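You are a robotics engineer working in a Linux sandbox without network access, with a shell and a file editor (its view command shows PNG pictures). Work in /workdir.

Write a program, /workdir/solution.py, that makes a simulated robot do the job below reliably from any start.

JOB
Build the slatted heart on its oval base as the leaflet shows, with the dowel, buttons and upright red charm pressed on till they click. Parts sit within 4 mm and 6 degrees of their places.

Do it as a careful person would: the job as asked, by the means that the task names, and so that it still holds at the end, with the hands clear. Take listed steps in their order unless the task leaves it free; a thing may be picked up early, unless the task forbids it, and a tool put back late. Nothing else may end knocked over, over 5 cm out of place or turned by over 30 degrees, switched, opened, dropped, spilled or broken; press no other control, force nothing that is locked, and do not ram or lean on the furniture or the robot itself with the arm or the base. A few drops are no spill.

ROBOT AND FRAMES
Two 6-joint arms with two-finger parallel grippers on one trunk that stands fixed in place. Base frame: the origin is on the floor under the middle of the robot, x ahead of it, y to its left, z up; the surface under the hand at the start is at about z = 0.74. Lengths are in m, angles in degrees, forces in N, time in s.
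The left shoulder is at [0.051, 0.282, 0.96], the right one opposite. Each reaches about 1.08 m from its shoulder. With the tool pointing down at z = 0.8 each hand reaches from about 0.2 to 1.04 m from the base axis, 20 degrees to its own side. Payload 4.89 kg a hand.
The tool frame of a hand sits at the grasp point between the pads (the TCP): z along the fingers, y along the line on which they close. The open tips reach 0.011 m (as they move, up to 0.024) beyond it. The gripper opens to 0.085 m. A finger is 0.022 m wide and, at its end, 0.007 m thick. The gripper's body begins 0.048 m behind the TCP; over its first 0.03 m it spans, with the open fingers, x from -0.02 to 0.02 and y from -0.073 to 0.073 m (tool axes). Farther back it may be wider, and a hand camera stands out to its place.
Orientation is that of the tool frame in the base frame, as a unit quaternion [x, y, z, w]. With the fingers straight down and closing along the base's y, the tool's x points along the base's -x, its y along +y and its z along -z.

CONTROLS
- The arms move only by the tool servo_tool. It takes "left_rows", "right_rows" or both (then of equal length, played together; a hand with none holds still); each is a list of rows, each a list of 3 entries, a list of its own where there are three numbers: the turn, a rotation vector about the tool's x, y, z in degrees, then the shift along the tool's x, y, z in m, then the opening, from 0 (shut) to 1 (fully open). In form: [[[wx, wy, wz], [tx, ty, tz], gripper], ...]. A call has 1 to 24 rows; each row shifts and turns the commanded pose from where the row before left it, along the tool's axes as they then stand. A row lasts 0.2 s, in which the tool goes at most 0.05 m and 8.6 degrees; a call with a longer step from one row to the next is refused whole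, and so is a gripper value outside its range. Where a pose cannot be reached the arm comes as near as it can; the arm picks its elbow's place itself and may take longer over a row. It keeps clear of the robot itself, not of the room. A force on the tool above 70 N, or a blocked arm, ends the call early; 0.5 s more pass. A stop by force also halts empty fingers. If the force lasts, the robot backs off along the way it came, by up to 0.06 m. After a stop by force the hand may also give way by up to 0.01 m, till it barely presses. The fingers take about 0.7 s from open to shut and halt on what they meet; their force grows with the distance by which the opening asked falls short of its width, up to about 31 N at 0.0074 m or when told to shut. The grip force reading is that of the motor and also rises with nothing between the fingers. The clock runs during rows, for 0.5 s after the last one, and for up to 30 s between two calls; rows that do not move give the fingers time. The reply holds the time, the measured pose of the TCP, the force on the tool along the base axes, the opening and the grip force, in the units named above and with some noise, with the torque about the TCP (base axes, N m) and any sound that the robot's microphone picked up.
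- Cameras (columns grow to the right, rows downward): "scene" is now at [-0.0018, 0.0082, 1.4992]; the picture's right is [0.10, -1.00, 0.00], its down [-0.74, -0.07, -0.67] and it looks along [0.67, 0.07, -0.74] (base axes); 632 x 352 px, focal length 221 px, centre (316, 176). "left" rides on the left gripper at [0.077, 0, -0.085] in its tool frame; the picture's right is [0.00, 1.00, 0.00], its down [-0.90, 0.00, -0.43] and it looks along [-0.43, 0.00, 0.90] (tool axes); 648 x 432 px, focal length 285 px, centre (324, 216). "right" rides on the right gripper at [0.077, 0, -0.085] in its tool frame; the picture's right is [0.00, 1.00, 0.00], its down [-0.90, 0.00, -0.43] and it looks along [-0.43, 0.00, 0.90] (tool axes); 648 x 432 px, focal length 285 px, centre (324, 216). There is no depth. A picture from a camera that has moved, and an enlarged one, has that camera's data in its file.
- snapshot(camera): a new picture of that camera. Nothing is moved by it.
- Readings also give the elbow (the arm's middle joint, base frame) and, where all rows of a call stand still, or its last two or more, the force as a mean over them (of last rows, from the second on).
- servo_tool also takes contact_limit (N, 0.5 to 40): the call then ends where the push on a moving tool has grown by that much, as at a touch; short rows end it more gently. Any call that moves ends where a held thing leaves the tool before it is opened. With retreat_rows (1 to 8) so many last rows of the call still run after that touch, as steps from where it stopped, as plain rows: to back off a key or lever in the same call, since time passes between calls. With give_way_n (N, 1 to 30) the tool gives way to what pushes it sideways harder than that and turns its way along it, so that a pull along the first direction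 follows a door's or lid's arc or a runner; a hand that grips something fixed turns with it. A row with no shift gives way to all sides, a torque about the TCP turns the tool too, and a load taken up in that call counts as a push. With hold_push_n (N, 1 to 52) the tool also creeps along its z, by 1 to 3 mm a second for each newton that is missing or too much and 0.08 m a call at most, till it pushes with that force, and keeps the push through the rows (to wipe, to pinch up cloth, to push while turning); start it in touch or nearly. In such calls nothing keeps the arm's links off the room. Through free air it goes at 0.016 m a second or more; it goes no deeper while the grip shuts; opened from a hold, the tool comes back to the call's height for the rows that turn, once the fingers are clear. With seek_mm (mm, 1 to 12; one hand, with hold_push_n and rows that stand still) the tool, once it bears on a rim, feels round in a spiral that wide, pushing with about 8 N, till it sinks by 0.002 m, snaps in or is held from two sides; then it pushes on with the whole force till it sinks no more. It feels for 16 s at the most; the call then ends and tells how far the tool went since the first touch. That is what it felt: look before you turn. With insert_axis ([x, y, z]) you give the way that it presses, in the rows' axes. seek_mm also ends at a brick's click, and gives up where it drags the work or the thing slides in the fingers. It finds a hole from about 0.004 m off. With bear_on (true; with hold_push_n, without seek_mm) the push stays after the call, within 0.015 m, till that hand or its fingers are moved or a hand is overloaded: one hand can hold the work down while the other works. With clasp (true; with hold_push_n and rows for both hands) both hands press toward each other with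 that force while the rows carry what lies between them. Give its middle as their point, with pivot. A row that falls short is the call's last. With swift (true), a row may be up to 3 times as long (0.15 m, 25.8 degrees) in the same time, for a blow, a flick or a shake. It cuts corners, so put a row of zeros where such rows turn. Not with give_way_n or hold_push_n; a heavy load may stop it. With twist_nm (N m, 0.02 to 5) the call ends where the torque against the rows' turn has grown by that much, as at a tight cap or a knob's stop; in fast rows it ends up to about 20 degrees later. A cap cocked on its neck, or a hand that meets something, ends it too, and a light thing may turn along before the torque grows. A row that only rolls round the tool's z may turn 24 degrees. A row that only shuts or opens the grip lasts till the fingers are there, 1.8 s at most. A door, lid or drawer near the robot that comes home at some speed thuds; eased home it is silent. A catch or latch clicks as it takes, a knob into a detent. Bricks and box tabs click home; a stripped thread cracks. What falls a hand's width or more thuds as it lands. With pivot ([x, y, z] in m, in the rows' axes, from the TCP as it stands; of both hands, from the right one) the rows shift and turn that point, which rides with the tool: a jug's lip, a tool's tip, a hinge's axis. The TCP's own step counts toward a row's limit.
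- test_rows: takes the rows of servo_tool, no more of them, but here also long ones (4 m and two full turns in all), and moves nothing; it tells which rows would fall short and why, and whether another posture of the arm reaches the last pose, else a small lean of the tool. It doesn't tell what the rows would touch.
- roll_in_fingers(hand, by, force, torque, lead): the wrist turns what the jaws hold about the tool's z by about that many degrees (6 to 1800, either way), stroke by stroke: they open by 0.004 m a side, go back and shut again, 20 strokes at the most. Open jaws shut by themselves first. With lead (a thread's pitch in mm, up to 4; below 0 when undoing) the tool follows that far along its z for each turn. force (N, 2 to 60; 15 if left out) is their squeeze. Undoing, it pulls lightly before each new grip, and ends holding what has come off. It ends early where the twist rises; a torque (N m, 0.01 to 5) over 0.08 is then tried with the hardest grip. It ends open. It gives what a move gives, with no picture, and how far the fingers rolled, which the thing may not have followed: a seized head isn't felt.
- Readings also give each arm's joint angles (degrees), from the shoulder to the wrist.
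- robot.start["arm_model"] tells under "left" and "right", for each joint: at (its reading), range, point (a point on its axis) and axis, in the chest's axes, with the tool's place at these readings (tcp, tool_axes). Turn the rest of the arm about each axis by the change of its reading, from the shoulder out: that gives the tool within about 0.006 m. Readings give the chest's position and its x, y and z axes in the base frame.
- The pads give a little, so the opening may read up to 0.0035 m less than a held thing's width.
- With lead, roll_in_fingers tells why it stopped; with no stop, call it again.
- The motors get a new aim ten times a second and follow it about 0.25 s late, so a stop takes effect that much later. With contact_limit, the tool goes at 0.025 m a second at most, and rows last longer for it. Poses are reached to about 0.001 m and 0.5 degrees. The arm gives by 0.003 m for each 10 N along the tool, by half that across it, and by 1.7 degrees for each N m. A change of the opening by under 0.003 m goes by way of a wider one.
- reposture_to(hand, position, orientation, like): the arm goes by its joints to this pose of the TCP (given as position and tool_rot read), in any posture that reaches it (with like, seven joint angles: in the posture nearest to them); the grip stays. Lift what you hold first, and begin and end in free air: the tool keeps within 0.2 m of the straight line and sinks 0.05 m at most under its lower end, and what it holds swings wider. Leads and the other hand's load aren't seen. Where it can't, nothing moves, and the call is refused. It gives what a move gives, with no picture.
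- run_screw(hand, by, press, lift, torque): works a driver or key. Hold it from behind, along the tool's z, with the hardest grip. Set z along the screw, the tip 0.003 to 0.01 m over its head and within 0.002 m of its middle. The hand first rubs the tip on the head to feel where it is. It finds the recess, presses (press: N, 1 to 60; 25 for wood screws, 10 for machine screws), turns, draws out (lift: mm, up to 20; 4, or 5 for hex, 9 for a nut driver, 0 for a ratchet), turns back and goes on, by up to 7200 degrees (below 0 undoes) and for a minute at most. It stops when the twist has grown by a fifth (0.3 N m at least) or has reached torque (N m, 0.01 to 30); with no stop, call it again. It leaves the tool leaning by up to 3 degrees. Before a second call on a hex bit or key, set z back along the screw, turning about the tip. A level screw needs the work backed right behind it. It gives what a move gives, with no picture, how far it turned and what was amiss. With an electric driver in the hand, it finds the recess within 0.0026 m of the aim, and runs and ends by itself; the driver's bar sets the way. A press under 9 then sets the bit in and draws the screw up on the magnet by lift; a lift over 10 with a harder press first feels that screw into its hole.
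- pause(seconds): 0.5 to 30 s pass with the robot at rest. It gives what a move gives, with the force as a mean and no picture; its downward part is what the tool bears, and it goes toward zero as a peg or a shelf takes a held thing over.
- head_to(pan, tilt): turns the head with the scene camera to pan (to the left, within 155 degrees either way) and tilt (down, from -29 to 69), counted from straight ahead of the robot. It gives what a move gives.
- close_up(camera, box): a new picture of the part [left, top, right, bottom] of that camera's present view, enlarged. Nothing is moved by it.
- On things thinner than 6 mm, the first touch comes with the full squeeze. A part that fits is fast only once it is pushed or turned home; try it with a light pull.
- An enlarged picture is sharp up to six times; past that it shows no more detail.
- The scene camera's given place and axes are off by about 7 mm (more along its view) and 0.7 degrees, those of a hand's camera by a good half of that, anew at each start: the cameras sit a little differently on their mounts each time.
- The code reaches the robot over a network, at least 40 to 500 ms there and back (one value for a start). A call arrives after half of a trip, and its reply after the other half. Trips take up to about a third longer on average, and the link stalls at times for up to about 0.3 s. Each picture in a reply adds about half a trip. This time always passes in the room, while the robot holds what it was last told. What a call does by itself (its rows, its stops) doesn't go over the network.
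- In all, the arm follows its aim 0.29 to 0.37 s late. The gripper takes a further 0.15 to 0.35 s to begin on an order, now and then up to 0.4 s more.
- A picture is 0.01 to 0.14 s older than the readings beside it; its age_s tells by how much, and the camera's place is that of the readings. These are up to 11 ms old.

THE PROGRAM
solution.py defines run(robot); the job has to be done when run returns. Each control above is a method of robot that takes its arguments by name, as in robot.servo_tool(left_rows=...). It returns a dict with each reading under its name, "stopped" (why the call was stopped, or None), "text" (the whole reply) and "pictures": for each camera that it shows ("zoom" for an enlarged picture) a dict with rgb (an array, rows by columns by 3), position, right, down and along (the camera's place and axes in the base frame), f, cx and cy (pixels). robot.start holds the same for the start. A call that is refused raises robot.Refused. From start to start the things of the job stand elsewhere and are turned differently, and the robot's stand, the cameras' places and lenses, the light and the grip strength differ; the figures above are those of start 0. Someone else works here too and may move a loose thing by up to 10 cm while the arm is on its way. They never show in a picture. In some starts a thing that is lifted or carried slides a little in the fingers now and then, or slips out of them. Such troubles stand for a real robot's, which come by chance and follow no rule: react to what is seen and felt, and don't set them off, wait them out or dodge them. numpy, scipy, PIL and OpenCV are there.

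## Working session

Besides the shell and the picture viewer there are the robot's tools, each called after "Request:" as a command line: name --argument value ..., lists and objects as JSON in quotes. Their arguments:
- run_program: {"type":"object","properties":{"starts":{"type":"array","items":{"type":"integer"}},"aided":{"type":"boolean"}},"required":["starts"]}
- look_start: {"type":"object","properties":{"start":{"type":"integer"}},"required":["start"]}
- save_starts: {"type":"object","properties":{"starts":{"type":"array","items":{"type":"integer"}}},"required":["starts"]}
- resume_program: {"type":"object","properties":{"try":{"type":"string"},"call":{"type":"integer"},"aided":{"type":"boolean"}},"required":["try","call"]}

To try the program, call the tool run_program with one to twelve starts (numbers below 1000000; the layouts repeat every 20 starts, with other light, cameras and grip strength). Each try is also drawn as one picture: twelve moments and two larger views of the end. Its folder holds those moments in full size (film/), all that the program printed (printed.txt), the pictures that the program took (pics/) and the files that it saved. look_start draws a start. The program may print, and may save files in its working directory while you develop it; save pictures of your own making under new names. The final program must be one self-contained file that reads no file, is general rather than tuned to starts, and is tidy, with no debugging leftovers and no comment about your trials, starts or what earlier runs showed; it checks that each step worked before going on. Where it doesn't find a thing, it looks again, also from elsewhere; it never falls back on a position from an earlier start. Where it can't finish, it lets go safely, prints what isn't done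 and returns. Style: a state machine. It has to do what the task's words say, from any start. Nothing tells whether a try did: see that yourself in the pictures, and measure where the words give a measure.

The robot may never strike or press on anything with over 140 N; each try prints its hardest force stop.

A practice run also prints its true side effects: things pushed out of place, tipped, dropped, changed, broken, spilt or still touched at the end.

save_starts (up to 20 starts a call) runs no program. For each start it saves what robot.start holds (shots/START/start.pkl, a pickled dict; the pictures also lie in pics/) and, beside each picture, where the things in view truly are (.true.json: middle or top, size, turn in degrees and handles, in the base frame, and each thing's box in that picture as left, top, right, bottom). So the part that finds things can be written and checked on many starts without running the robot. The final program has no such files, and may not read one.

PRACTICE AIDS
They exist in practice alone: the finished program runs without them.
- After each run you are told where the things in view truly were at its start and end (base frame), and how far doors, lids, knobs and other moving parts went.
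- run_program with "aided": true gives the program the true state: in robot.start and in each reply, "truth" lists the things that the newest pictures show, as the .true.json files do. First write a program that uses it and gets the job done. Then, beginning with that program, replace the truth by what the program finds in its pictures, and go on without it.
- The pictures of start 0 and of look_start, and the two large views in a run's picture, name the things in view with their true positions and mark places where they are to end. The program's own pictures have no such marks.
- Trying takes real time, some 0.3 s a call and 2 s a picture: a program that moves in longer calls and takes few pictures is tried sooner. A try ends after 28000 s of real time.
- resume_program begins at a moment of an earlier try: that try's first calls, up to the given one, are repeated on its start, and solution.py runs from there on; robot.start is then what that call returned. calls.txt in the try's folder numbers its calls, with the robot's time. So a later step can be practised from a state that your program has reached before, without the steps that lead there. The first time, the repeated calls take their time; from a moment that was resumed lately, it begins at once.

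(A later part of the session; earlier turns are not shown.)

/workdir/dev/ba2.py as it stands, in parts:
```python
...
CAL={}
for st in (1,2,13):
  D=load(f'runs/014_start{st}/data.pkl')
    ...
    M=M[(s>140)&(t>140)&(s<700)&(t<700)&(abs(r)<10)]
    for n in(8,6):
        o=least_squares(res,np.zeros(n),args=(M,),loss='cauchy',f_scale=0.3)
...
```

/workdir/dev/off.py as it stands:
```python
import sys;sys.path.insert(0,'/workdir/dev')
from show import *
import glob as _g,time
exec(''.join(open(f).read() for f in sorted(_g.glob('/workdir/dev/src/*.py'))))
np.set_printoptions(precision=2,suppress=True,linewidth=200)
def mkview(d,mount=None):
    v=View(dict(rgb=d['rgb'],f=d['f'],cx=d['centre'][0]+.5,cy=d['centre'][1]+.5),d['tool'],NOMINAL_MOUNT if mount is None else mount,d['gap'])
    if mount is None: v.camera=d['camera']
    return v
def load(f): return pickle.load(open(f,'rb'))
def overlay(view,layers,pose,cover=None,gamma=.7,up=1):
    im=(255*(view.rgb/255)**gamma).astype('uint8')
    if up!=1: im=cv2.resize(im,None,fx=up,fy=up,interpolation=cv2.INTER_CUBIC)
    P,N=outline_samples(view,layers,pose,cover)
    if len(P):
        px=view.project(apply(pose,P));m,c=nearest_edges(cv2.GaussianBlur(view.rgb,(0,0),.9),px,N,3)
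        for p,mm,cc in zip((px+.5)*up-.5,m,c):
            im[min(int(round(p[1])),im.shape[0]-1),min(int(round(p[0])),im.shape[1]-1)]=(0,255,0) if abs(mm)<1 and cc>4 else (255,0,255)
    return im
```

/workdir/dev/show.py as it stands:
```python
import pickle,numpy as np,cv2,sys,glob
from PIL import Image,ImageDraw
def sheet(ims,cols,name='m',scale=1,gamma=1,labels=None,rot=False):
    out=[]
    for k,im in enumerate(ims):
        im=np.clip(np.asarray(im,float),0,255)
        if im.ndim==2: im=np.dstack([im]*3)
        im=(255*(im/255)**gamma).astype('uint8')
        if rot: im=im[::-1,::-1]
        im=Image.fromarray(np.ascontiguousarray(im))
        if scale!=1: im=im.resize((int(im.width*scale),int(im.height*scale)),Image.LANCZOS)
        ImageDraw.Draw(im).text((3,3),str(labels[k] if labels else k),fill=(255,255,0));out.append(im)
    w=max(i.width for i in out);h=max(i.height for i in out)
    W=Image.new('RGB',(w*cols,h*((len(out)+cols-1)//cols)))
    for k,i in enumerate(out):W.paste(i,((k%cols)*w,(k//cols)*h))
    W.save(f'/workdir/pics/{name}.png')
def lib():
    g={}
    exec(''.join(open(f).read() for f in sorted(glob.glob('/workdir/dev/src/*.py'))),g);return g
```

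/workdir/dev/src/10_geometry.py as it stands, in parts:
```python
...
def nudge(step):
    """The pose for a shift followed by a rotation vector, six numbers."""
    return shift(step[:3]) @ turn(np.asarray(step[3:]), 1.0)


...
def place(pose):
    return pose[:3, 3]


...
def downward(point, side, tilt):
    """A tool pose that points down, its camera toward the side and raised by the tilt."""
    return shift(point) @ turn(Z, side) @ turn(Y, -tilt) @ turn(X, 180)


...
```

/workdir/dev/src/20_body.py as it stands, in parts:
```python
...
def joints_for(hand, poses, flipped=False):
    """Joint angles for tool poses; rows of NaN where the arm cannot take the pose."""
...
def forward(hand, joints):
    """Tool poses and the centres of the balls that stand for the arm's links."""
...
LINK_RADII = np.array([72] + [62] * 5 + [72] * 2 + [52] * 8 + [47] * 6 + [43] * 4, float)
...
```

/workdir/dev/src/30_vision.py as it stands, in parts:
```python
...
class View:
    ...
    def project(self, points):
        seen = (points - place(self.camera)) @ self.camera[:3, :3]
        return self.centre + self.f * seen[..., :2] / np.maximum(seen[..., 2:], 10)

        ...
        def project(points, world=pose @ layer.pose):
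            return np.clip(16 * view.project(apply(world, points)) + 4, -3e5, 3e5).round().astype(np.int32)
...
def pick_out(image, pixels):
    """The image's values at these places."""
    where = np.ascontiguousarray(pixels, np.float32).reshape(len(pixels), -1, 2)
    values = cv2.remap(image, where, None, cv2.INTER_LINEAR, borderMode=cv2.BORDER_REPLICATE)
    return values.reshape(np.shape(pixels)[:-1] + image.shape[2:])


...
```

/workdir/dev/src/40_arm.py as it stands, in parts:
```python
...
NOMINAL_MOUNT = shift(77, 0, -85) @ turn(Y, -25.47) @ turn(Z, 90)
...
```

Request:
run_program --starts '[3,4,5,6,7,8,9,10,11,12,15,16]' --aided true

```text
start 3: the program ran to its end; ended at 55 s after 37 calls; force stops 0; side effects: none; picture: runs/015_start3/film.png
truly, at the start (base frame, m): oval base middle [0.811, 0.024, 0.749], turned 171.0 degrees; large bead middle [1.027, -0.421, 0.752], turned -35.0 degrees; large bead middle [0.594, -0.315, 0.752], turned 67.0 degrees; large bead middle [0.729, -0.227, 0.757], turned -54.0 degrees; batten frame middle [0.84, -0.17, 0.761], turned -90.0 degrees; white slat middle [0.88, 0.362, 0.756], turned -98.0 degrees; blue slat middle [0.746, 0.38, 0.756], turned -98.0 degrees; purple slat middle [0.778, 0.161, 0.747], turned 8.0 degrees; black slat middle [0.676, 0.389, 0.756], turned -98.0 degrees; square dowel middle [0.9, -0.34, 0.844], turned -90.0 degrees; wooden button middle [0.691, -0.286, 0.752], turned 127.0 degrees; wooden button middle [0.825, -0.333, 0.752], turned -23.0 degrees; wooden button middle [0.683, 0.055, 0.747], turned -21.0 degrees; wooden button middle [0.865, -0.262, 0.752], turned -155.0 degrees; wooden button middle [0.656, -0.333, 0.752], turned 137.0 degrees;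 wooden button middle [0.778, -0.357, 0.752], turned 77.0 degrees
truly, at the end (base frame, m): oval base middle [0.811, 0.024, 0.749], turned 171.0 degrees; large bead middle [1.027, -0.421, 0.752], turned -35.0 degrees; large bead middle [0.594, -0.315, 0.752], turned 67.0 degrees; large bead middle [0.729, -0.227, 0.757], turned -54.0 degrees; batten frame middle [0.84, -0.17, 0.761], turned -90.0 degrees; white slat middle [0.88, 0.362, 0.756], turned -98.0 degrees; blue slat middle [0.746, 0.38, 0.756], turned -98.0 degrees; purple slat middle [0.778, 0.161, 0.747], turned 8.0 degrees; black slat middle [0.676, 0.389, 0.756], turned -98.0 degrees; square dowel middle [0.9, -0.34, 0.844], turned -90.0 degrees; wooden button middle [0.825, -0.333, 0.752], turned -23.0 degrees; wooden button middle [0.683, 0.055, 0.747], turned -21.0 degrees; wooden button middle [0.865, -0.262, 0.752], turned -155.0 degrees; wooden button middle [0.778, -0.357, 0.752], turned 77.0 degrees; wooden button middle [0.808, -0.448, 0.747], turned -21.0 degrees; wooden button middle [0.684, -0.036, 0.747], turned -42.0 degrees
GO right 2 None [ 2.6 -1.9 -0.4] [-0.55 -0.2   0.03 -0.17  0.   -0.45]
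ok

start 4: the program ran to its end; ended at 46 s after 37 calls; force stops 0; side effects: none; picture: runs/015_start4/film.png
truly, at the start (base frame, m): oval base middle [0.846, 0.048, 0.749], turned -87.0 degrees; large bead middle [0.911, -0.081, 0.752], turned -31.0 degrees; large bead middle [0.702, -0.43, 0.752], turned 64.0 degrees; large bead middle [1.056, -0.256, 0.752], turned -119.0 degrees; batten frame middle [0.679, -0.02, 0.756], turned -104.0 degrees; white slat middle [0.886, 0.347, 0.756], turned -103.0 degrees; blue slat middle [0.754, 0.377, 0.756], turned -103.0 degrees; purple slat middle [0.813, 0.363, 0.76], turned -103.0 degrees; black slat middle [0.685, 0.392, 0.756], turned -103.0 degrees; square dowel middle [0.9, -0.34, 0.844], turned -90.0 degrees; wooden button middle [0.956, -0.013, 0.747], turned 111.0 degrees; wooden button middle [0.734, -0.327, 0.752], turned 178.0 degrees; wooden button middle [0.603, -0.244, 0.747], turned -117.0 degrees; wooden button middle [0.644, -0.36, 0.752], turned 66.0 degrees; wooden button middle [0.691, 0.096, 0.747], turned 23.0 degrees; wooden button middle [0.763, -0.12, 0.752], turned 177.0 degrees
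truly, at the end (base frame, m): oval base middle [0.846, 0.048, 0.749], turned -87.0 degrees; large bead middle [0.911, -0.081, 0.752], turned -31.0 degrees; large bead middle [0.702, -0.43, 0.752], turned 64.0 degrees; large bead middle [1.056, -0.256, 0.752], turned -119.0 degrees; batten frame middle [0.679, -0.02, 0.756], turned -104.0 degrees; white slat middle [0.886, 0.347, 0.756], turned -103.0 degrees; blue slat middle [0.754, 0.377, 0.756], turned -103.0 degrees; purple slat middle [0.813, 0.363, 0.76], turned -103.0 degrees; black slat middle [0.685, 0.392, 0.756], turned -103.0 degrees; square dowel middle [0.9, -0.34, 0.844], turned -90.0 degrees; wooden button middle [0.956, -0.013, 0.747], turned 111.0 degrees; wooden button middle [0.603, -0.244, 0.747], turned -117.0 degrees; wooden button middle [0.644, -0.36, 0.752], turned 66.0 degrees; wooden button middle [0.691, 0.096, 0.747], turned 23.0 degrees; wooden button middle [0.763, -0.12, 0.752], turned 177.0 degrees; wooden button middle [0.854, -0.398, 0.747], turned -166.0 degrees
GO left 2 None [-2.5 -1.5 -2.1] [ 0.45  0.2  -0.47 -0.17 -0.1   0.45]
GO right 2 None [ 0.9 -3.1 -0.3] [-0.51 -0.35  0.11 -0.15  0.   -0.51]
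GO right 2 None [-2.51 -1.4  -2.07] [-0.11  0.37 -0.84 -0.57  0.12 -0.18]
GO left 2 None [-1.56 -2.1   2.54] [ 0.12  0.26  0.01  0.46 -0.02  0.1 ]
GO left 2 None [ 1.21 -2.7   0.59] [0.35 0.02 0.09 0.23 0.35 0.26]
ok

start 5: the program ran to its end; ended at 47 s after 37 calls; force stops 0; side effects: none; picture: runs/015_start5/film.png
truly, at the start (base frame, m): oval base middle [0.643, -0.123, 0.749], turned -103.0 degrees; large bead middle [0.733, -0.269, 0.752], turned -20.0 degrees; large bead middle [0.405, -0.474, 0.757], turned 145.0 degrees; large bead middle [0.508, -0.14, 0.752], turned 124.0 degrees; batten frame middle [0.577, -0.367, 0.761], turned 103.0 degrees; white slat middle [0.641, 0.188, 0.756], turned -90.0 degrees; blue slat middle [0.346, 0.164, 0.743], turned 90.0 degrees; purple slat middle [0.51, 0.025, 0.747], turned 1.0 degrees; black slat middle [0.436, 0.188, 0.756], turned -90.0 degrees; square dowel middle [0.65, -0.49, 0.844], turned -90.0 degrees; wooden button middle [0.391, -0.422, 0.752], turned 103.0 degrees; wooden button middle [0.401, -0.345, 0.752], turned 46.0 degrees; wooden button middle [0.84, -0.434, 0.747], turned 162.0 degrees; wooden button middle [0.423, -0.228, 0.747], turned -46.0 degrees; wooden button middle [0.393, -0.021, 0.747], turned -163.0 degrees; wooden button middle [0.381, -0.077, 0.747], turned -39.0 degrees
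truly, at the end (base frame, m): oval base middle [0.643, -0.123, 0.749], turned -103.0 degrees; large bead middle [0.405, -0.474, 0.757], turned 145.0 degrees; large bead middle [0.508, -0.14, 0.752], turned 124.0 degrees; batten frame middle [0.577, -0.367, 0.761], turned 103.0 degrees; white slat middle [0.641, 0.188, 0.756], turned -90.0 degrees; blue slat middle [0.346, 0.164, 0.743], turned 90.0 degrees; purple slat middle [0.51, 0.025, 0.747], turned 1.0 degrees; black slat middle [0.436, 0.188, 0.756], turned -90.0 degrees; square dowel middle [0.65, -0.49, 0.844], turned -90.0 degrees; wooden button middle [0.391, -0.422, 0.752], turned 103.0 degrees; wooden button middle [0.401, -0.345, 0.752], turned 46.0 degrees; wooden button middle [0.84, -0.434, 0.747], turned 162.0 degrees; wooden button middle [0.423, -0.228, 0.747], turned -46.0 degrees; wooden button middle [0.381, -0.077, 0.747], turned -39.0 degrees; wooden button middle [0.477, -0.044, 0.747], turned 22.0 degrees; wooden button middle [0.532, -0.521, 0.752], turned -176.0 degrees
ok

start 6: the program ran to its end; ended at 44 s after 37 calls; force stops 0; side effects: none; picture: runs/015_start6/film.png
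truly, at the start (base frame, m): oval base middle [0.794, 0.024, 0.749], turned 103.0 degrees; large bead middle [0.915, -0.143, 0.752], turned 113.0 degrees; large bead middle [0.698, -0.244, 0.757], turned 135.0 degrees; large bead middle [0.617, -0.309, 0.757], turned 144.0 degrees; batten frame middle [0.807, -0.252, 0.761], turned -147.0 degrees; white slat middle [0.849, 0.31, 0.756], turned -93.0 degrees; blue slat middle [0.714, 0.318, 0.756], turned -93.0 degrees; purple slat middle [0.775, 0.314, 0.76], turned -93.0 degrees; black slat middle [0.644, 0.322, 0.756], turned -93.0 degrees; square dowel middle [0.85, -0.39, 0.844], turned -90.0 degrees; wooden button middle [0.639, -0.085, 0.747], turned 21.0 degrees; wooden button middle [0.565, 0.016, 0.747], turned -44.0 degrees; wooden button middle [0.54, -0.276, 0.747], turned 50.0 degrees; wooden button middle [0.677, 0.103, 0.747], turned 164.0 degrees; wooden button middle [0.701, -0.503, 0.747], turned -175.0 degrees; wooden button middle [0.657, -0.017, 0.747], turned -3.0 degrees
truly, at the end (base frame, m): oval base middle [0.794, 0.024, 0.749], turned 103.0 degrees; large bead middle [0.915, -0.143, 0.752], turned 113.0 degrees; large bead middle [0.698, -0.244, 0.757], turned 135.0 degrees; large bead middle [0.617, -0.309, 0.757], turned 144.0 degrees; batten frame middle [0.807, -0.252, 0.761], turned -147.0 degrees; white slat middle [0.849, 0.31, 0.756], turned -93.0 degrees; blue slat middle [0.714, 0.318, 0.756], turned -93.0 degrees; purple slat middle [0.775, 0.314, 0.76], turned -93.0 degrees; black slat middle [0.644, 0.322, 0.756], turned -93.0 degrees; square dowel middle [0.85, -0.39, 0.844], turned -90.0 degrees; wooden button middle [0.639, -0.085, 0.747], turned 21.0 degrees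; wooden button middle [0.565, 0.016, 0.747], turned -44.0 degrees; wooden button middle [0.54, -0.276, 0.747], turned 50.0 degrees; wooden button middle [0.841, -0.507, 0.747], turned 6.0 degrees; wooden button middle [0.677, 0.103, 0.747], turned 164.0 degrees; wooden button middle [0.701, -0.503, 0.747], turned -175.0 degrees
GO right 2 None [-2.71 -3.    0.77] [-0.3   0.35 -0.47 -0.3  -0.07 -0.31]
ok

start 7: the program ran to its end; ended at 45 s after 37 calls; force stops 0; side effects: none; picture: runs/015_start7/film.png
truly, at the start (base frame, m): oval base middle [0.797, 0.008, 0.749], turned -176.0 degrees; large bead middle [0.674, -0.273, 0.757], turned -79.0 degrees; large bead middle [0.822, -0.4, 0.752], turned -173.0 degrees; large bead middle [0.55, 0.013, 0.752], turned -62.0 degrees; batten frame middle [0.712, -0.157, 0.761], turned 83.0 degrees; white slat middle [0.799, 0.335, 0.756], turned -94.0 degrees; blue slat middle [0.664, 0.345, 0.756], turned -94.0 degrees; purple slat middle [0.725, 0.34, 0.76], turned -94.0 degrees; black slat middle [0.594, 0.35, 0.756], turned -94.0 degrees; square dowel middle [0.8, -0.34, 0.844], turned -90.0 degrees; wooden button middle [0.598, 0.061, 0.747], turned -158.0 degrees; wooden button middle [0.701, -0.485, 0.747], turned -125.0 degrees; wooden button middle [0.718, -0.4, 0.747], turned 162.0 degrees; wooden button middle [0.662, 0.037, 0.747], turned 153.0 degrees; wooden button middle [0.664, -0.008, 0.747], turned 0.0 degrees; wooden button middle [0.649, -0.231, 0.752], turned 27.0 degrees
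truly, at the end (base frame, m): oval base middle [0.797, 0.008, 0.749], turned -176.0 degrees; large bead middle [0.674, -0.273, 0.757], turned -79.0 degrees; large bead middle [0.822, -0.4, 0.752], turned -173.0 degrees; large bead middle [0.55, 0.013, 0.752], turned -62.0 degrees; batten frame middle [0.712, -0.157, 0.761], turned 83.0 degrees; white slat middle [0.799, 0.335, 0.756], turned -94.0 degrees; blue slat middle [0.664, 0.345, 0.756], turned -94.0 degrees; purple slat middle [0.725, 0.34, 0.76], turned -94.0 degrees; black slat middle [0.594, 0.35, 0.756], turned -94.0 degrees; square dowel middle [0.8, -0.34, 0.844], turned -90.0 degrees; wooden button middle [0.598, 0.061, 0.747], turned -158.0 degrees; wooden button middle [0.701, -0.485, 0.747], turned -125.0 degrees; wooden button middle [0.718, -0.4, 0.747], turned 162.0 degrees; wooden button middle [0.662, 0.037, 0.747], turned 153.0 degrees; wooden button middle [0.664, -0.008, 0.747], turned 0.0 degrees; wooden button middle [0.649, -0.231, 0.752], turned 27.0 degrees
GO left 2 None [0.5 0.7 2.9] [-0.15 -0.1   0.53  0.43 -0.1  -0.15]
GO left 2 None [-1.   0.5 -2.8] [-0.12  0.19 -0.48 -0.39 -0.   -0.12]
ok

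start 8: the program ran to its end; ended at 44 s after 37 calls; force stops 0; side effects: none; picture: runs/015_start8/film.png
truly, at the start (base frame, m): oval base middle [0.602, 0.046, 0.749], turned -89.0 degrees; large bead middle [0.797, -0.206, 0.752], turned -33.0 degrees; large bead middle [0.618, -0.458, 0.752], turned 4.0 degrees; large bead middle [0.553, -0.323, 0.757], turned -117.0 degrees; batten frame middle [0.615, -0.212, 0.761], turned 82.0 degrees; white slat middle [0.625, 0.351, 0.756], turned -95.0 degrees; blue slat middle [0.434, 0.074, 0.743], turned -144.0 degrees; purple slat middle [0.517, 0.331, 0.76], turned 97.0 degrees; black slat middle [0.42, 0.367, 0.756], turned -95.0 degrees; square dowel middle [0.65, -0.34, 0.844], turned -90.0 degrees; wooden button middle [0.517, -0.245, 0.752], turned 82.0 degrees; wooden button middle [0.568, -0.442, 0.747], turned -57.0 degrees; wooden button middle [0.675, -0.291, 0.752], turned 108.0 degrees; wooden button middle [0.589, -0.074, 0.747], turned 65.0 degrees; wooden button middle [0.629, -0.096, 0.747], turned -36.0 degrees; red heart charm middle [0.47, -0.189, 0.751], turned 61.0 degrees
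truly, at the end (base frame, m): oval base middle [0.602, 0.046, 0.749], turned -89.0 degrees; large bead middle [0.797, -0.206, 0.752], turned -33.0 degrees; large bead middle [0.618, -0.458, 0.752], turned 4.0 degrees; large bead middle [0.553, -0.323, 0.757], turned -117.0 degrees; batten frame middle [0.615, -0.212, 0.761], turned 82.0 degrees; white slat middle [0.625, 0.351, 0.756], turned -95.0 degrees; blue slat middle [0.434, 0.074, 0.743], turned -144.0 degrees; purple slat middle [0.517, 0.331, 0.76], turned 97.0 degrees; black slat middle [0.42, 0.367, 0.756], turned -95.0 degrees; square dowel middle [0.65, -0.34, 0.844], turned -90.0 degrees; wooden button middle [0.517, -0.245, 0.752], turned 82.0 degrees; wooden button middle [0.568, -0.442, 0.747], turned -57.0 degrees; wooden button middle [0.675, -0.291, 0.752], turned 108.0 degrees; wooden button middle [0.589, -0.074, 0.747], turned 65.0 degrees; wooden button middle [0.411, -0.346, 0.752], turned 43.0 degrees; wooden button middle [0.452, -0.353, 0.752], turned 134.0 degrees
ok

start 9: the program ran to its end; ended at 44 s after 37 calls; force stops 0; side effects: none; picture: runs/015_start9/film.png
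truly, at the start (base frame, m): oval base middle [0.723, 0.022, 0.749], turned 78.0 degrees; large bead middle [0.614, -0.239, 0.757], turned -67.0 degrees; large bead middle [0.68, -0.337, 0.757], turned -100.0 degrees; large bead middle [0.548, -0.106, 0.752], turned -9.0 degrees; batten frame middle [0.525, 0.056, 0.756], turned -104.0 degrees; white slat middle [0.714, 0.296, 0.756], turned -95.0 degrees; blue slat middle [0.579, 0.309, 0.756], turned -95.0 degrees; purple slat middle [0.639, 0.303, 0.76], turned -95.0 degrees; black slat middle [0.509, 0.315, 0.756], turned -95.0 degrees; square dowel middle [0.75, -0.39, 0.844], turned -90.0 degrees; wooden button middle [0.722, -0.212, 0.752], turned -34.0 degrees; wooden button middle [0.764, -0.14, 0.747], turned 175.0 degrees; wooden button middle [0.633, -0.121, 0.747], turned -104.0 degrees; wooden button middle [0.852, -0.248, 0.747], turned -121.0 degrees; wooden button middle [0.529, -0.195, 0.752], turned 135.0 degrees; wooden button middle [0.69, -0.412, 0.752], turned 164.0 degrees
truly, at the end (base frame, m): oval base middle [0.723, 0.022, 0.749], turned 78.0 degrees; large bead middle [0.614, -0.239, 0.757], turned -67.0 degrees; large bead middle [0.68, -0.337, 0.757], turned -100.0 degrees; large bead middle [0.548, -0.106, 0.752], turned -9.0 degrees; batten frame middle [0.525, 0.056, 0.756], turned -104.0 degrees; white slat middle [0.714, 0.296, 0.756], turned -95.0 degrees; blue slat middle [0.579, 0.309, 0.756], turned -95.0 degrees; purple slat middle [0.639, 0.303, 0.76], turned -95.0 degrees; black slat middle [0.509, 0.315, 0.756], turned -95.0 degrees; square dowel middle [0.75, -0.39, 0.844], turned -90.0 degrees; wooden button middle [0.722, -0.212, 0.752], turned -34.0 degrees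; wooden button middle [0.464, -0.079, 0.747], turned -147.0 degrees; wooden button middle [0.764, -0.14, 0.747], turned 175.0 degrees; wooden button middle [0.633, -0.121, 0.747], turned -104.0 degrees; wooden button middle [0.852, -0.248, 0.747], turned -121.0 degrees; wooden button middle [0.529, -0.195, 0.752], turned 135.0 degrees
GO left 2 None [-1.1 -2.3  1.7] [ 0.28  0.29  0.02  0.31 -0.    0.38]
ok

start 10: the program ran to its end; ended at 167 s after 136 calls; force stops 0; side effects: none; picture: runs/015_start10/film.png
truly, at the start (base frame, m): oval base middle [0.528, 0.156, 0.749], turned -72.0 degrees; large bead middle [0.62, 0.004, 0.752], turned -16.0 degrees; large bead middle [0.55, -0.206, 0.757], turned 167.0 degrees; large bead middle [0.391, 0.14, 0.752], turned 126.0 degrees; batten frame middle [0.277, 0.171, 0.756], turned 173.0 degrees; white slat middle [0.548, 0.422, 0.756], turned -91.0 degrees; blue slat middle [0.413, 0.424, 0.756], turned -91.0 degrees; purple slat middle [0.473, 0.423, 0.76], turned -91.0 degrees; black slat middle [0.342, 0.425, 0.756], turned -91.0 degrees; square dowel middle [0.55, -0.29, 0.844], turned -90.0 degrees; wooden button middle [0.46, -0.194, 0.752], turned -94.0 degrees; wooden button middle [0.427, -0.389, 0.747], turned 92.0 degrees; wooden button middle [0.462, -0.299, 0.752], turned 162.0 degrees; wooden button middle [0.416, -0.316, 0.752], turned -9.0 degrees; wooden button middle [0.243, -0.262, 0.747], turned -22.0 degrees; wooden button middle [0.289, -0.312, 0.752], turned -128.0 degrees
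truly, at the end (base frame, m): oval base middle [0.528, 0.156, 0.749], turned -72.0 degrees; large bead middle [0.62, 0.004, 0.752], turned -16.0 degrees; large bead middle [0.55, -0.206, 0.757], turned 167.0 degrees; large bead middle [0.391, 0.14, 0.752], turned 126.0 degrees; batten frame middle [0.277, 0.171, 0.756], turned 173.0 degrees; white slat middle [0.548, 0.422, 0.756], turned -91.0 degrees; blue slat middle [0.413, 0.424, 0.756], turned -91.0 degrees; purple slat middle [0.473, 0.423, 0.76], turned -91.0 degrees; black slat middle [0.342, 0.425, 0.756], turned -91.0 degrees; square dowel middle [0.55, -0.29, 0.844], turned -90.0 degrees; wooden button middle [0.46, -0.194, 0.752], turned -94.0 degrees; wooden button middle [0.427, -0.389, 0.747], turned 92.0 degrees; wooden button middle [0.462, -0.299, 0.752], turned 162.0 degrees; wooden button middle [0.416, -0.316, 0.752], turned -9.0 degrees; wooden button middle [0.243, -0.262, 0.747], turned -22.0 degrees; wooden button middle [0.289, -0.312, 0.752], turned -128.0 degrees
GO right 3 stopped in row 10 (right hand): the arm was blocked; the commanded pose is now the measured one [-29.2   4.4   5.8] [ 3.25  1.4   1.03  6.23 -0.7  -5.45]
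ok

start 11: the program ran to its end; ended at 46 s after 37 calls; force stops 0; side effects: none; picture: runs/015_start11/film.png
truly, at the start (base frame, m): oval base middle [0.685, 0.052, 0.749], turned 79.0 degrees; large bead middle [0.596, -0.105, 0.752], turned -65.0 degrees; large bead middle [0.743, -0.117, 0.752], turned -68.0 degrees; large bead middle [0.46, -0.24, 0.752], turned -29.0 degrees; batten frame middle [0.693, -0.234, 0.761], turned -90.0 degrees; white slat middle [0.733, 0.324, 0.756], turned -94.0 degrees; blue slat middle [0.598, 0.333, 0.756], turned -94.0 degrees; purple slat middle [0.658, 0.329, 0.76], turned -94.0 degrees; black slat middle [0.528, 0.338, 0.756], turned -94.0 degrees; square dowel middle [0.753, -0.405, 0.844], turned -90.0 degrees; wooden button middle [0.567, 0.126, 0.747], turned -31.0 degrees; wooden button middle [0.509, -0.037, 0.747], turned -49.0 degrees; wooden button middle [0.835, -0.312, 0.747], turned -92.0 degrees; wooden button middle [0.738, -0.141, 0.747], turned 46.0 degrees; wooden button middle [0.486, -0.086, 0.747], turned 124.0 degrees; wooden button middle [0.45, -0.321, 0.747], turned 2.0 degrees
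truly, at the end (base frame, m): oval base middle [0.685, 0.052, 0.749], turned 79.0 degrees; large bead middle [0.596, -0.105, 0.752], turned -65.0 degrees; large bead middle [0.743, -0.117, 0.752], turned -68.0 degrees; large bead middle [0.46, -0.24, 0.752], turned -29.0 degrees; batten frame middle [0.693, -0.234, 0.761], turned -90.0 degrees; white slat middle [0.733, 0.324, 0.756], turned -94.0 degrees; blue slat middle [0.598, 0.333, 0.756], turned -94.0 degrees; purple slat middle [0.658, 0.329, 0.76], turned -94.0 degrees; black slat middle [0.528, 0.338, 0.756], turned -94.0 degrees; square dowel middle [0.753, -0.405, 0.844], turned -90.0 degrees; wooden button middle [0.509, -0.037, 0.747], turned -49.0 degrees; wooden button middle [0.835, -0.312, 0.747], turned -92.0 degrees; wooden button middle [0.738, -0.141, 0.747], turned 46.0 degrees; wooden button middle [0.486, -0.086, 0.747], turned 124.0 degrees; wooden button middle [0.45, -0.321, 0.747], turned 2.0 degrees; wooden button middle [0.629, -0.318, 0.752], turned -52.0 degrees
ok

start 12: the program ran to its end; ended at 55 s after 37 calls; force stops 0; side effects: none; picture: runs/015_start12/film.png
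truly, at the start (base frame, m): oval base middle [0.512, -0.131, 0.749], turned -104.0 degrees; large bead middle [0.349, -0.292, 0.757], turned -54.0 degrees; large bead middle [0.345, -0.474, 0.757], turned -89.0 degrees; large bead middle [0.632, -0.257, 0.752], turned -163.0 degrees; batten frame middle [0.477, -0.337, 0.761], turned -136.0 degrees; white slat middle [0.53, 0.139, 0.756], turned -90.0 degrees; blue slat middle [0.395, 0.14, 0.756], turned -90.0 degrees; purple slat middle [0.456, 0.14, 0.76], turned -90.0 degrees; black slat middle [0.325, 0.14, 0.756], turned -90.0 degrees; square dowel middle [0.55, -0.49, 0.844], turned -90.0 degrees; wooden button middle [0.385, -0.076, 0.747], turned 155.0 degrees; wooden button middle [0.439, -0.617, 0.747], turned 97.0 degrees; wooden button middle [0.606, -0.379, 0.747], turned -145.0 degrees; wooden button middle [0.605, -0.507, 0.747], turned -111.0 degrees; heart leaflet middle [0.769, -0.009, 0.873], turned -89.0 degrees; button tray middle [0.435, -0.395, 0.748], turned -90.0 degrees
truly, at the end (base frame, m): oval base middle [0.512, -0.131, 0.749], turned -104.0 degrees; large bead middle [0.349, -0.292, 0.757], turned -54.0 degrees; large bead middle [0.345, -0.474, 0.757], turned -89.0 degrees; large bead middle [0.632, -0.257, 0.752], turned -163.0 degrees; batten frame middle [0.477, -0.337, 0.761], turned -136.0 degrees; white slat middle [0.53, 0.139, 0.756], turned -90.0 degrees; blue slat middle [0.395, 0.14, 0.756], turned -90.0 degrees; purple slat middle [0.456, 0.14, 0.76], turned -90.0 degrees; black slat middle [0.325, 0.14, 0.756], turned -90.0 degrees; square dowel middle [0.55, -0.49, 0.844], turned -90.0 degrees; wooden button middle [0.385, -0.076, 0.747], turned 155.0 degrees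; wooden button middle [0.261, -0.281, 0.747], turned 32.0 degrees; wooden button middle [0.286, -0.091, 0.747], turned 62.0 degrees; wooden button middle [0.328, -0.222, 0.747], turned 88.0 degrees; wooden button middle [0.439, -0.617, 0.747], turned 97.0 degrees; wooden button middle [0.606, -0.379, 0.747], turned -145.0 degrees
ok

start 15: the program ran to its end; ended at 207 s after 136 calls; force stops 0; side effects: none; picture: runs/015_start15/film.png
truly, at the start (base frame, m): oval base middle [0.543, 0.013, 0.749], turned -86.0 degrees; large bead middle [0.39, -0.349, 0.757], turned -168.0 degrees; large bead middle [0.398, -0.42, 0.752], turned 156.0 degrees; large bead middle [0.278, -0.065, 0.752], turned -144.0 degrees; batten frame middle [0.492, -0.216, 0.761], turned -27.0 degrees; white slat middle [0.545, 0.38, 0.756], turned -91.0 degrees; blue slat middle [0.297, 0.116, 0.743], turned -84.0 degrees; purple slat middle [0.47, 0.381, 0.76], turned -91.0 degrees; black slat middle [0.339, 0.383, 0.756], turned -91.0 degrees; square dowel middle [0.55, -0.34, 0.844], turned -90.0 degrees; wooden button middle [0.371, 0.127, 0.747], turned -33.0 degrees; wooden button middle [0.44, -0.013, 0.747], turned -81.0 degrees; wooden button middle [0.608, -0.142, 0.747], turned 55.0 degrees; wooden button middle [0.253, -0.262, 0.747], turned 24.0 degrees; wooden button middle [0.417, -0.08, 0.747], turned 131.0 degrees; wooden button middle [0.392, 0.056, 0.747], turned 116.0 degrees
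truly, at the end (base frame, m): oval base middle [0.543, 0.013, 0.749], turned -86.0 degrees; large bead middle [0.39, -0.349, 0.757], turned -168.0 degrees; large bead middle [0.398, -0.42, 0.752], turned 156.0 degrees; large bead middle [0.278, -0.065, 0.752], turned -144.0 degrees; batten frame middle [0.492, -0.216, 0.761], turned -27.0 degrees; white slat middle [0.545, 0.38, 0.756], turned -91.0 degrees; blue slat middle [0.297, 0.116, 0.743], turned -84.0 degrees; purple slat middle [0.47, 0.381, 0.76], turned -91.0 degrees; black slat middle [0.339, 0.383, 0.756], turned -91.0 degrees; square dowel middle [0.55, -0.34, 0.844], turned -90.0 degrees; wooden button middle [0.371, 0.127, 0.747], turned -33.0 degrees; wooden button middle [0.44, -0.013, 0.747], turned -81.0 degrees; wooden button middle [0.608, -0.142, 0.747], turned 55.0 degrees; wooden button middle [0.253, -0.262, 0.747], turned 24.0 degrees; wooden button middle [0.417, -0.08, 0.747], turned 131.0 degrees; wooden button middle [0.392, 0.056, 0.747], turned 116.0 degrees
GO right 2 None [-3.44  4.15 -1.01] [ 0.26 -0.04  0.83  0.9   0.35  0.33]
GO left 2 None [-1.18  0.9  -3.19] [-0.05 -0.08 -0.41 -0.57 -0.05 -0.04]
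GO left 2 None [-2.29  2.02  0.89] [-0.19 -0.25  0.37  0.1  -0.13 -0.06]
ok

start 16: the program ran to its end; ended at 46 s after 37 calls; force stops 0; side effects: none; picture: runs/015_start16/film.png
truly, at the start (base frame, m): oval base middle [0.834, 0.047, 0.749], turned 175.0 degrees; large bead middle [0.684, 0.064, 0.752], turned -46.0 degrees; large bead middle [0.604, -0.111, 0.757], turned 68.0 degrees; large bead middle [0.595, 0.105, 0.752], turned -73.0 degrees; batten frame middle [0.79, -0.12, 0.761], turned -90.0 degrees; white slat middle [0.841, 0.352, 0.756], turned -91.0 degrees; blue slat middle [0.705, 0.355, 0.756], turned -91.0 degrees; purple slat middle [0.766, 0.354, 0.76], turned -91.0 degrees; black slat middle [0.635, 0.357, 0.756], turned -91.0 degrees; square dowel middle [0.85, -0.29, 0.844], turned -90.0 degrees; wooden button middle [0.584, 0.031, 0.747], turned -28.0 degrees; wooden button middle [0.702, -0.29, 0.752], turned 50.0 degrees; wooden button middle [0.676, -0.381, 0.747], turned 5.0 degrees; wooden button middle [0.722, -0.397, 0.747], turned -59.0 degrees; wooden button middle [0.668, 0.139, 0.747], turned 26.0 degrees; wooden button middle [0.664, -0.044, 0.747], turned 3.0 degrees
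truly, at the end (base frame, m): oval base middle [0.834, 0.047, 0.749], turned 175.0 degrees; large bead middle [0.684, 0.064, 0.752], turned -46.0 degrees; large bead middle [0.604, -0.111, 0.757], turned 68.0 degrees; large bead middle [0.595, 0.105, 0.752], turned -73.0 degrees; batten frame middle [0.79, -0.12, 0.761], turned -90.0 degrees; white slat middle [0.841, 0.352, 0.756], turned -91.0 degrees; blue slat middle [0.705, 0.355, 0.756], turned -91.0 degrees; purple slat middle [0.766, 0.354, 0.76], turned -91.0 degrees; black slat middle [0.635, 0.357, 0.756], turned -91.0 degrees; square dowel middle [0.85, -0.29, 0.844], turned -90.0 degrees; wooden button middle [0.584, 0.031, 0.747], turned -28.0 degrees; wooden button middle [0.702, -0.29, 0.752], turned 50.0 degrees; wooden button middle [0.676, -0.381, 0.747], turned 5.0 degrees; wooden button middle [0.722, -0.397, 0.747], turned -59.0 degrees; wooden button middle [0.664, -0.044, 0.747], turned 3.0 degrees; wooden button middle [0.56, -0.311, 0.747], turned 116.0 degrees
GO right 2 stopped in row 13 (right hand): the arm was blocked (forearm on something outside); the commanded pose is now the measured one [-42.1  21.5  -4.9] [ 6.55  2.9  -1.77  4.13 -0.6   6.45]
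ok
```

```bash
cd /workdir; python3 - <<'E'
exec(open('/workdir/dev/off.py').read())
q=joints_for('right',downward((400,-560,1150),180,0))[0]+[6.55,2.9,-1.77,4.13,-0.6,6.45]
P,L=forward('right',q);print(q);print(np.c_[L[0],LINK_RADII][7:19].round(0).tolist())
ims=[]
for st in (16,12):
    D=load(f'runs/015_start{st}/data.pkl')
    h,d,b=D['views'][0];v=mkview(d)
    xs=np.arange(1300,100,-3.);ys=np.arange(0,-1200,-3.)
    G=np.stack(np.broadcast_arrays(xs[:,None],ys[None],740.),-1)
    im=pick_out(v.rgb,v.project(G)).copy()
    for y in range(0,400,33): im[:,int(y/33*100/3)]*=0.6
    ims.append(im)
sheet(ims,2)
E
grep -n "" runs/015_start10/calls.txt | sed -n '20,24p'; head -c 600 runs/015_start10/printed.txt
```

```text
[-37.2 -17.5 103.7  89.2  89.4 -37.3]
[[-38.0, -337.0, 1365.0, 72.0], [1.0, -367.0, 1369.0, 52.0], [40.0, -396.0, 1372.0, 52.0], [79.0, -426.0, 1375.0, 52.0], [118.0, -455.0, 1378.0, 52.0], [157.0, -485.0, 1382.0, 52.0], [196.0, -515.0, 1385.0, 52.0], [235.0, -544.0, 1388.0, 52.0], [274.0, -574.0, 1391.0, 52.0], [260.0, -592.0, 1391.0, 47.0], [299.0, -540.0, 1391.0, 47.0], [325.0, -506.0, 1391.0, 47.0]]
20:20 22.9 s servo_tool
21:21 23.9 s servo_tool
22:22 24.0 s snapshot
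23:23 26.2 s servo_tool
24:24 27.2 s servo_tool
GO right 3 stopped in row 10 (right hand): the arm was blocked; the commanded pose is now the measured one [-29.2   4.4   5.8] [ 3.25  1.4   1.03  6.23 -0.7  -5.45]
okTraceback (most recent call last):
  File "<stdin>", line 11, in <module>
IndexError: index 400 is out of bounds for axis 1 with size 400
```

View /workdir/pics/m.png

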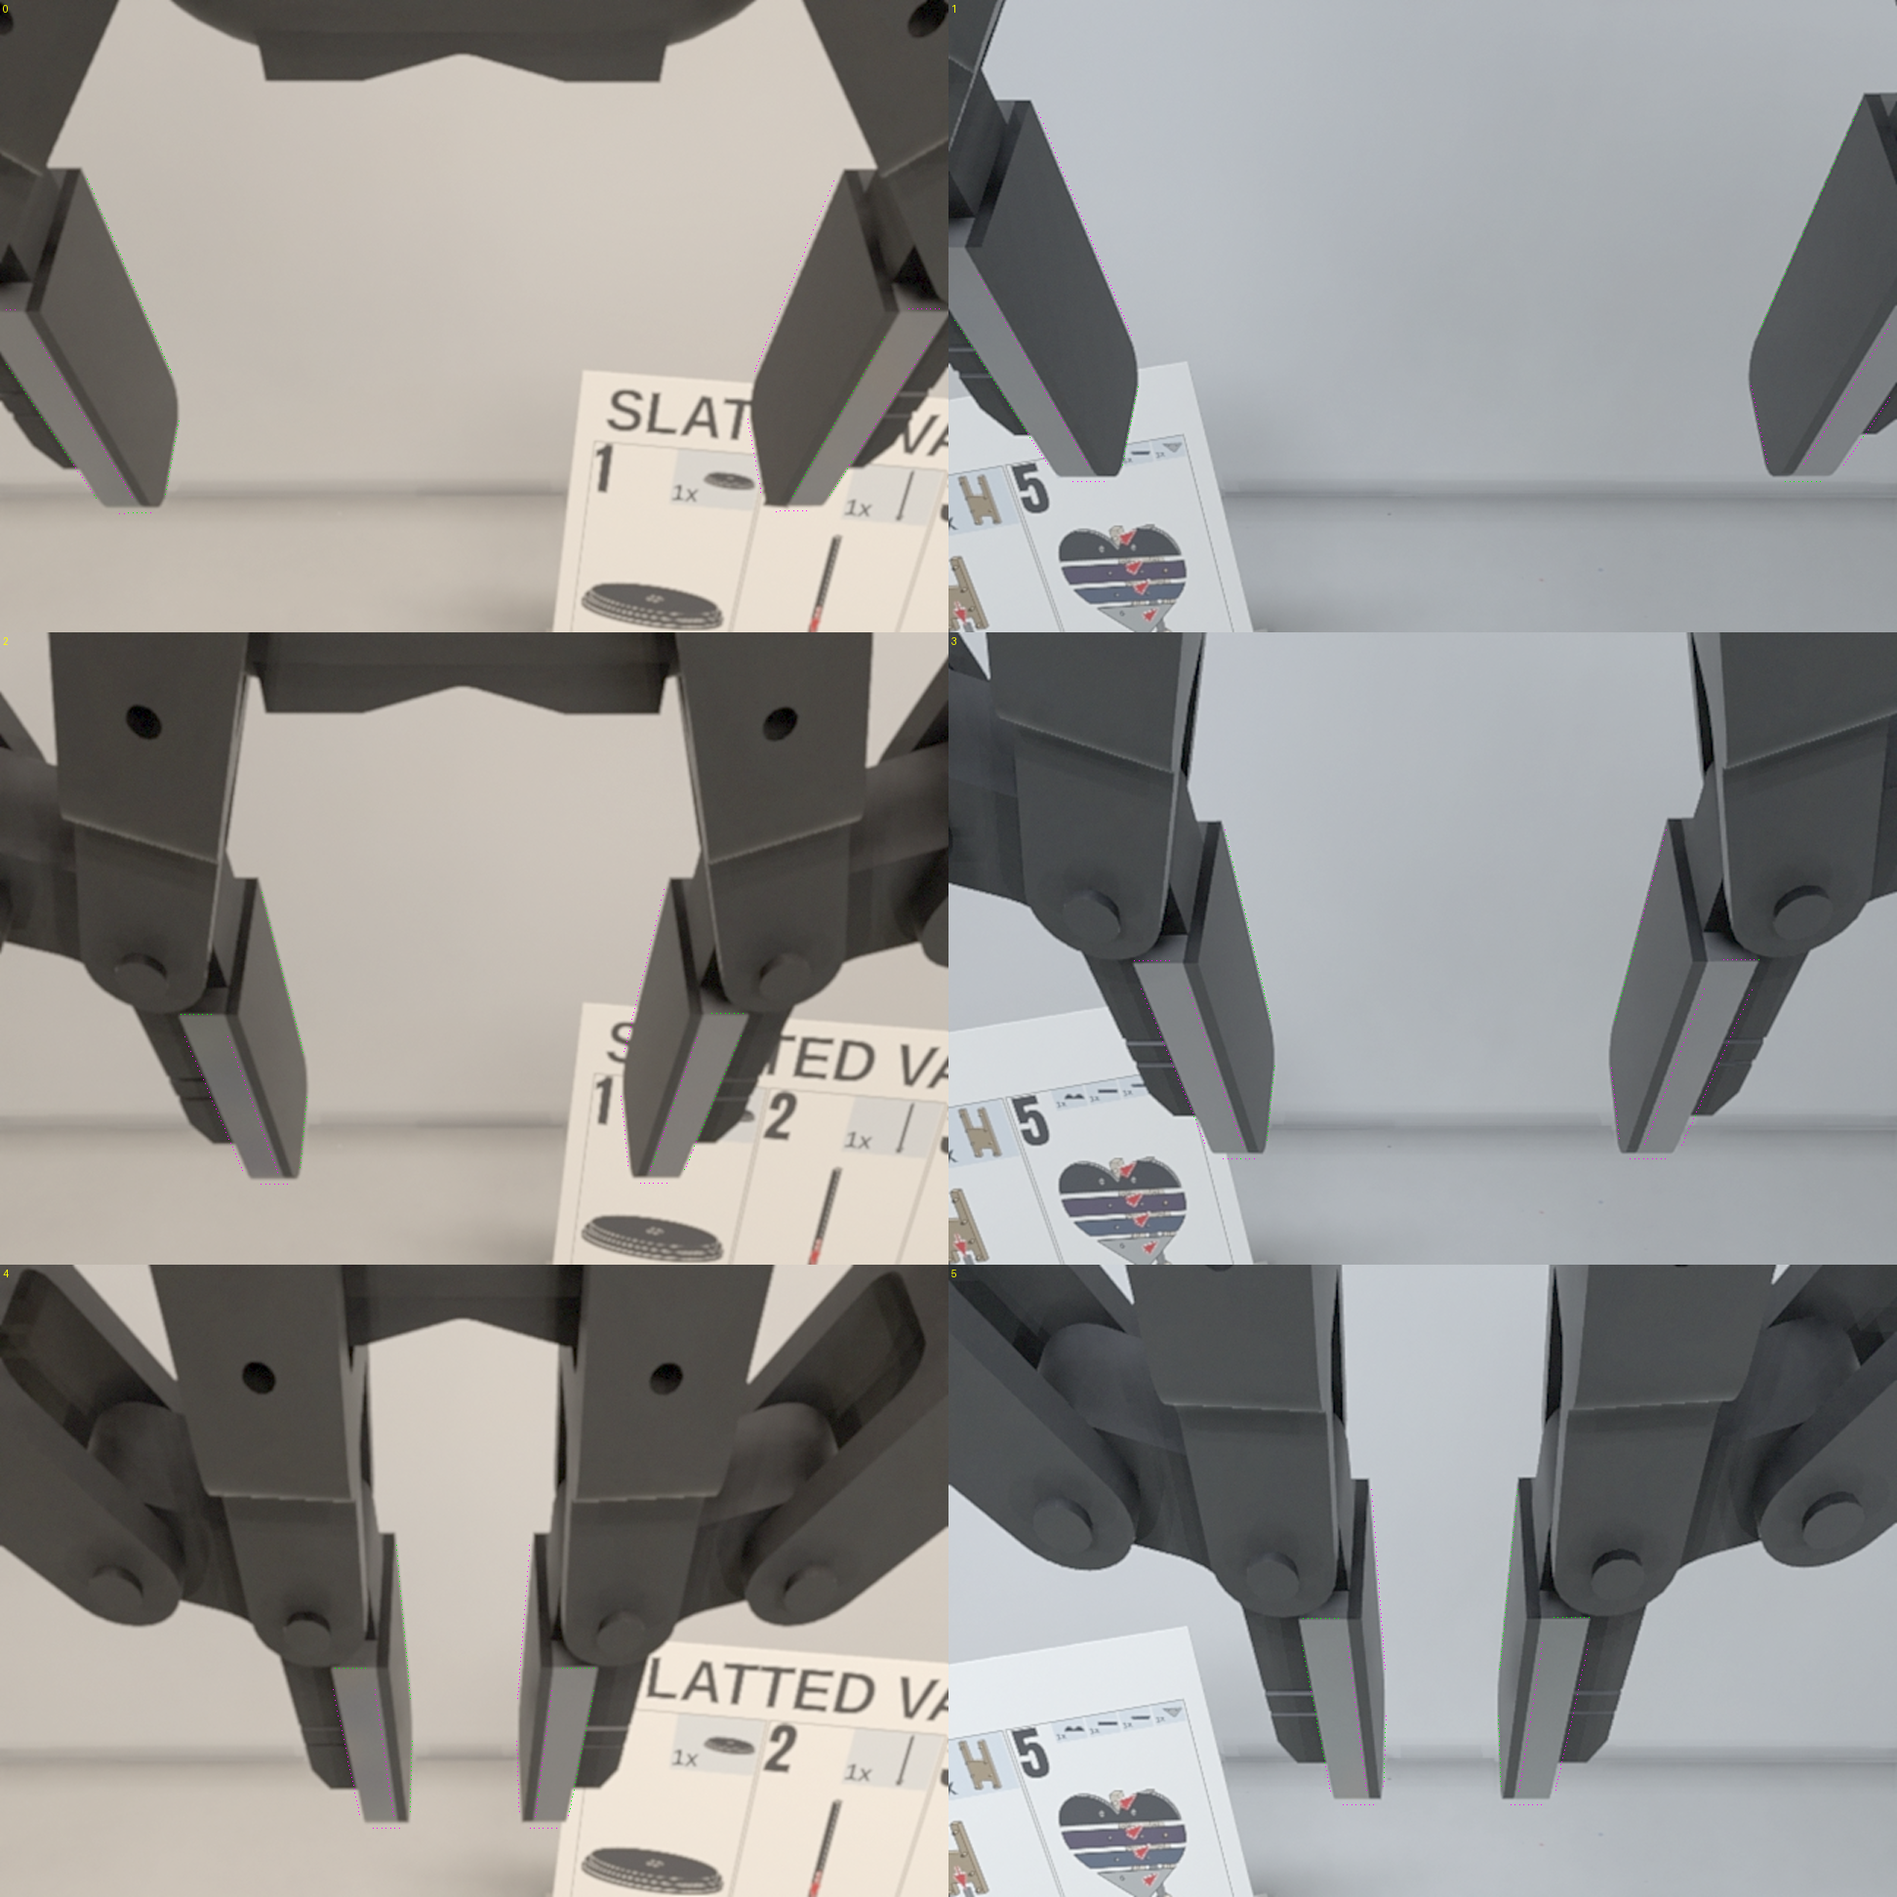

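```bash
cd /workdir; sed -i 's/for st in (1,2,13):/for st in (1,2,13,10,15):/; s#D=load(f.runs/014_start{st}/data.pkl.)#D=load(glob.glob(f"runs/01[45]_start{st}/data.pkl")[0])#; /print(\[place/d; s/for n in(8,6)/for n in(6,)/' dev/ba2.py; python3 dev/ba2.py | tail -8; cat > dev/fing2.py <<'E'
exec(open('/workdir/dev/off.py').read())
from scipy.optimize import least_squares
CAL=load('dev/cal_ba.pkl')
cams={}
for f in sorted(glob.glob('runs/01[345]_start*/data.pkl')):
    st=int(f.split('start')[1].split('/')[0]);D=load(f)
    for h,d in D['fingers']:
        d=dict(d);d['tool']=np.eye(4);cams.setdefault((st,h),[]).append(mkview(d,NOMINAL_MOUNT))
names='w e0 t85 t50 t17 ct cw a b L px pz pw vz lean'.split()
P0=np.array([11,0,10.5,20.9,24.3,2.0,10.4,1.6,6.8,37.5,-15,-47,14,-51,0.0])
SP=np.array([.3,.3,.5,.5,.5,2,.01,.5,.5,.5,5,5,2,3,.2])
def E(gap,P):
    w,e0,t85,t50,t17,ct,cw,a,b,L,px,pz,pw,vz,lean=P
    t=t85 if gap>80 else t50-(gap-50.2)*.19 if gap>40 else t17
    o=[]
    for s in(-1,1):
        def p(x,d,z): return (x,s*(gap/2+e0+d+lean*(z+18)/18),t+z)
        o+=[[p(-w,0,-35),p(-w,0,-6)],[p(-6,0,0),p(6,0,0)],[p(cw,1,-ct),p(cw,5.5,-ct)],
            [p(w,b,-34),p(w,b,-14)],[p(w,a,-34),p(w,a,-5)],[p(w,2.5,-L),p(w,5.5,-L)]]
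        if gap>40: o+=[[(px,s*8,pz),(px,s*(pw-1),pz)],[(px,s*1,vz+(pz-vz)/7),(px,s*6,vz+(pz-vz)*6/7)]]
    return np.array(o,float)
v=cams[1,'left'][0];v.camera=NOMINAL_MOUNT@nudge(CAL[1,'left'])
for u in([270,83],[372,83],[470,55],[675,83]):
    px=v.size-1-np.array(u)/1.5*1944/1932;ray=v.camera[:3,:3]@np.r_[(px-v.centre)/v.f,1];print(u,[place(v.camera)+ray*(z-v.camera[2,3])/ray[2] for z in(-44,-48)])
pickle.dump(0,open('/tmp/x','wb'))
E
python3 dev/fing2.py
```

```text
10 left 16 9114 [-1.07 -1.01 -6.69 -0.26 -0.31  0.27] 0.177
     sd of subsets [0.21 0.22 0.14 0.03 0.04 0.02]
10 right 16 16841 [-1.72 -0.5  -1.44  0.11  0.1  -0.  ] 0.174
     sd of subsets [0.12 0.11 0.13 0.02 0.02 0.03]
15 left 16 15471 [-2.6   0.39  4.47 -0.16  0.14  0.18] 0.185
     sd of subsets [0.17 0.46 0.52 0.08 0.04 0.06]
15 right 16 19140 [-1.07  0.54  1.46  0.22 -0.08 -0.23] 0.179
     sd of subsets [0.09 0.1  0.33 0.01 0.03 0.06]
[270, 83] [array([  2.16,  17.1 , -44.  ]), array([  8.8 ,  15.61, -48.  ])]
[372, 83] [array([  2.14,   8.35, -44.  ]), array([  8.78,   7.61, -48.  ])]
[470, 55] [array([ -1.87,  -0.09, -44.  ]), array([  5.12,  -0.1 , -48.  ])]
[675, 83] [array([  2.08, -17.78, -44.  ]), array([  8.73, -16.27, -48.  ])]
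```

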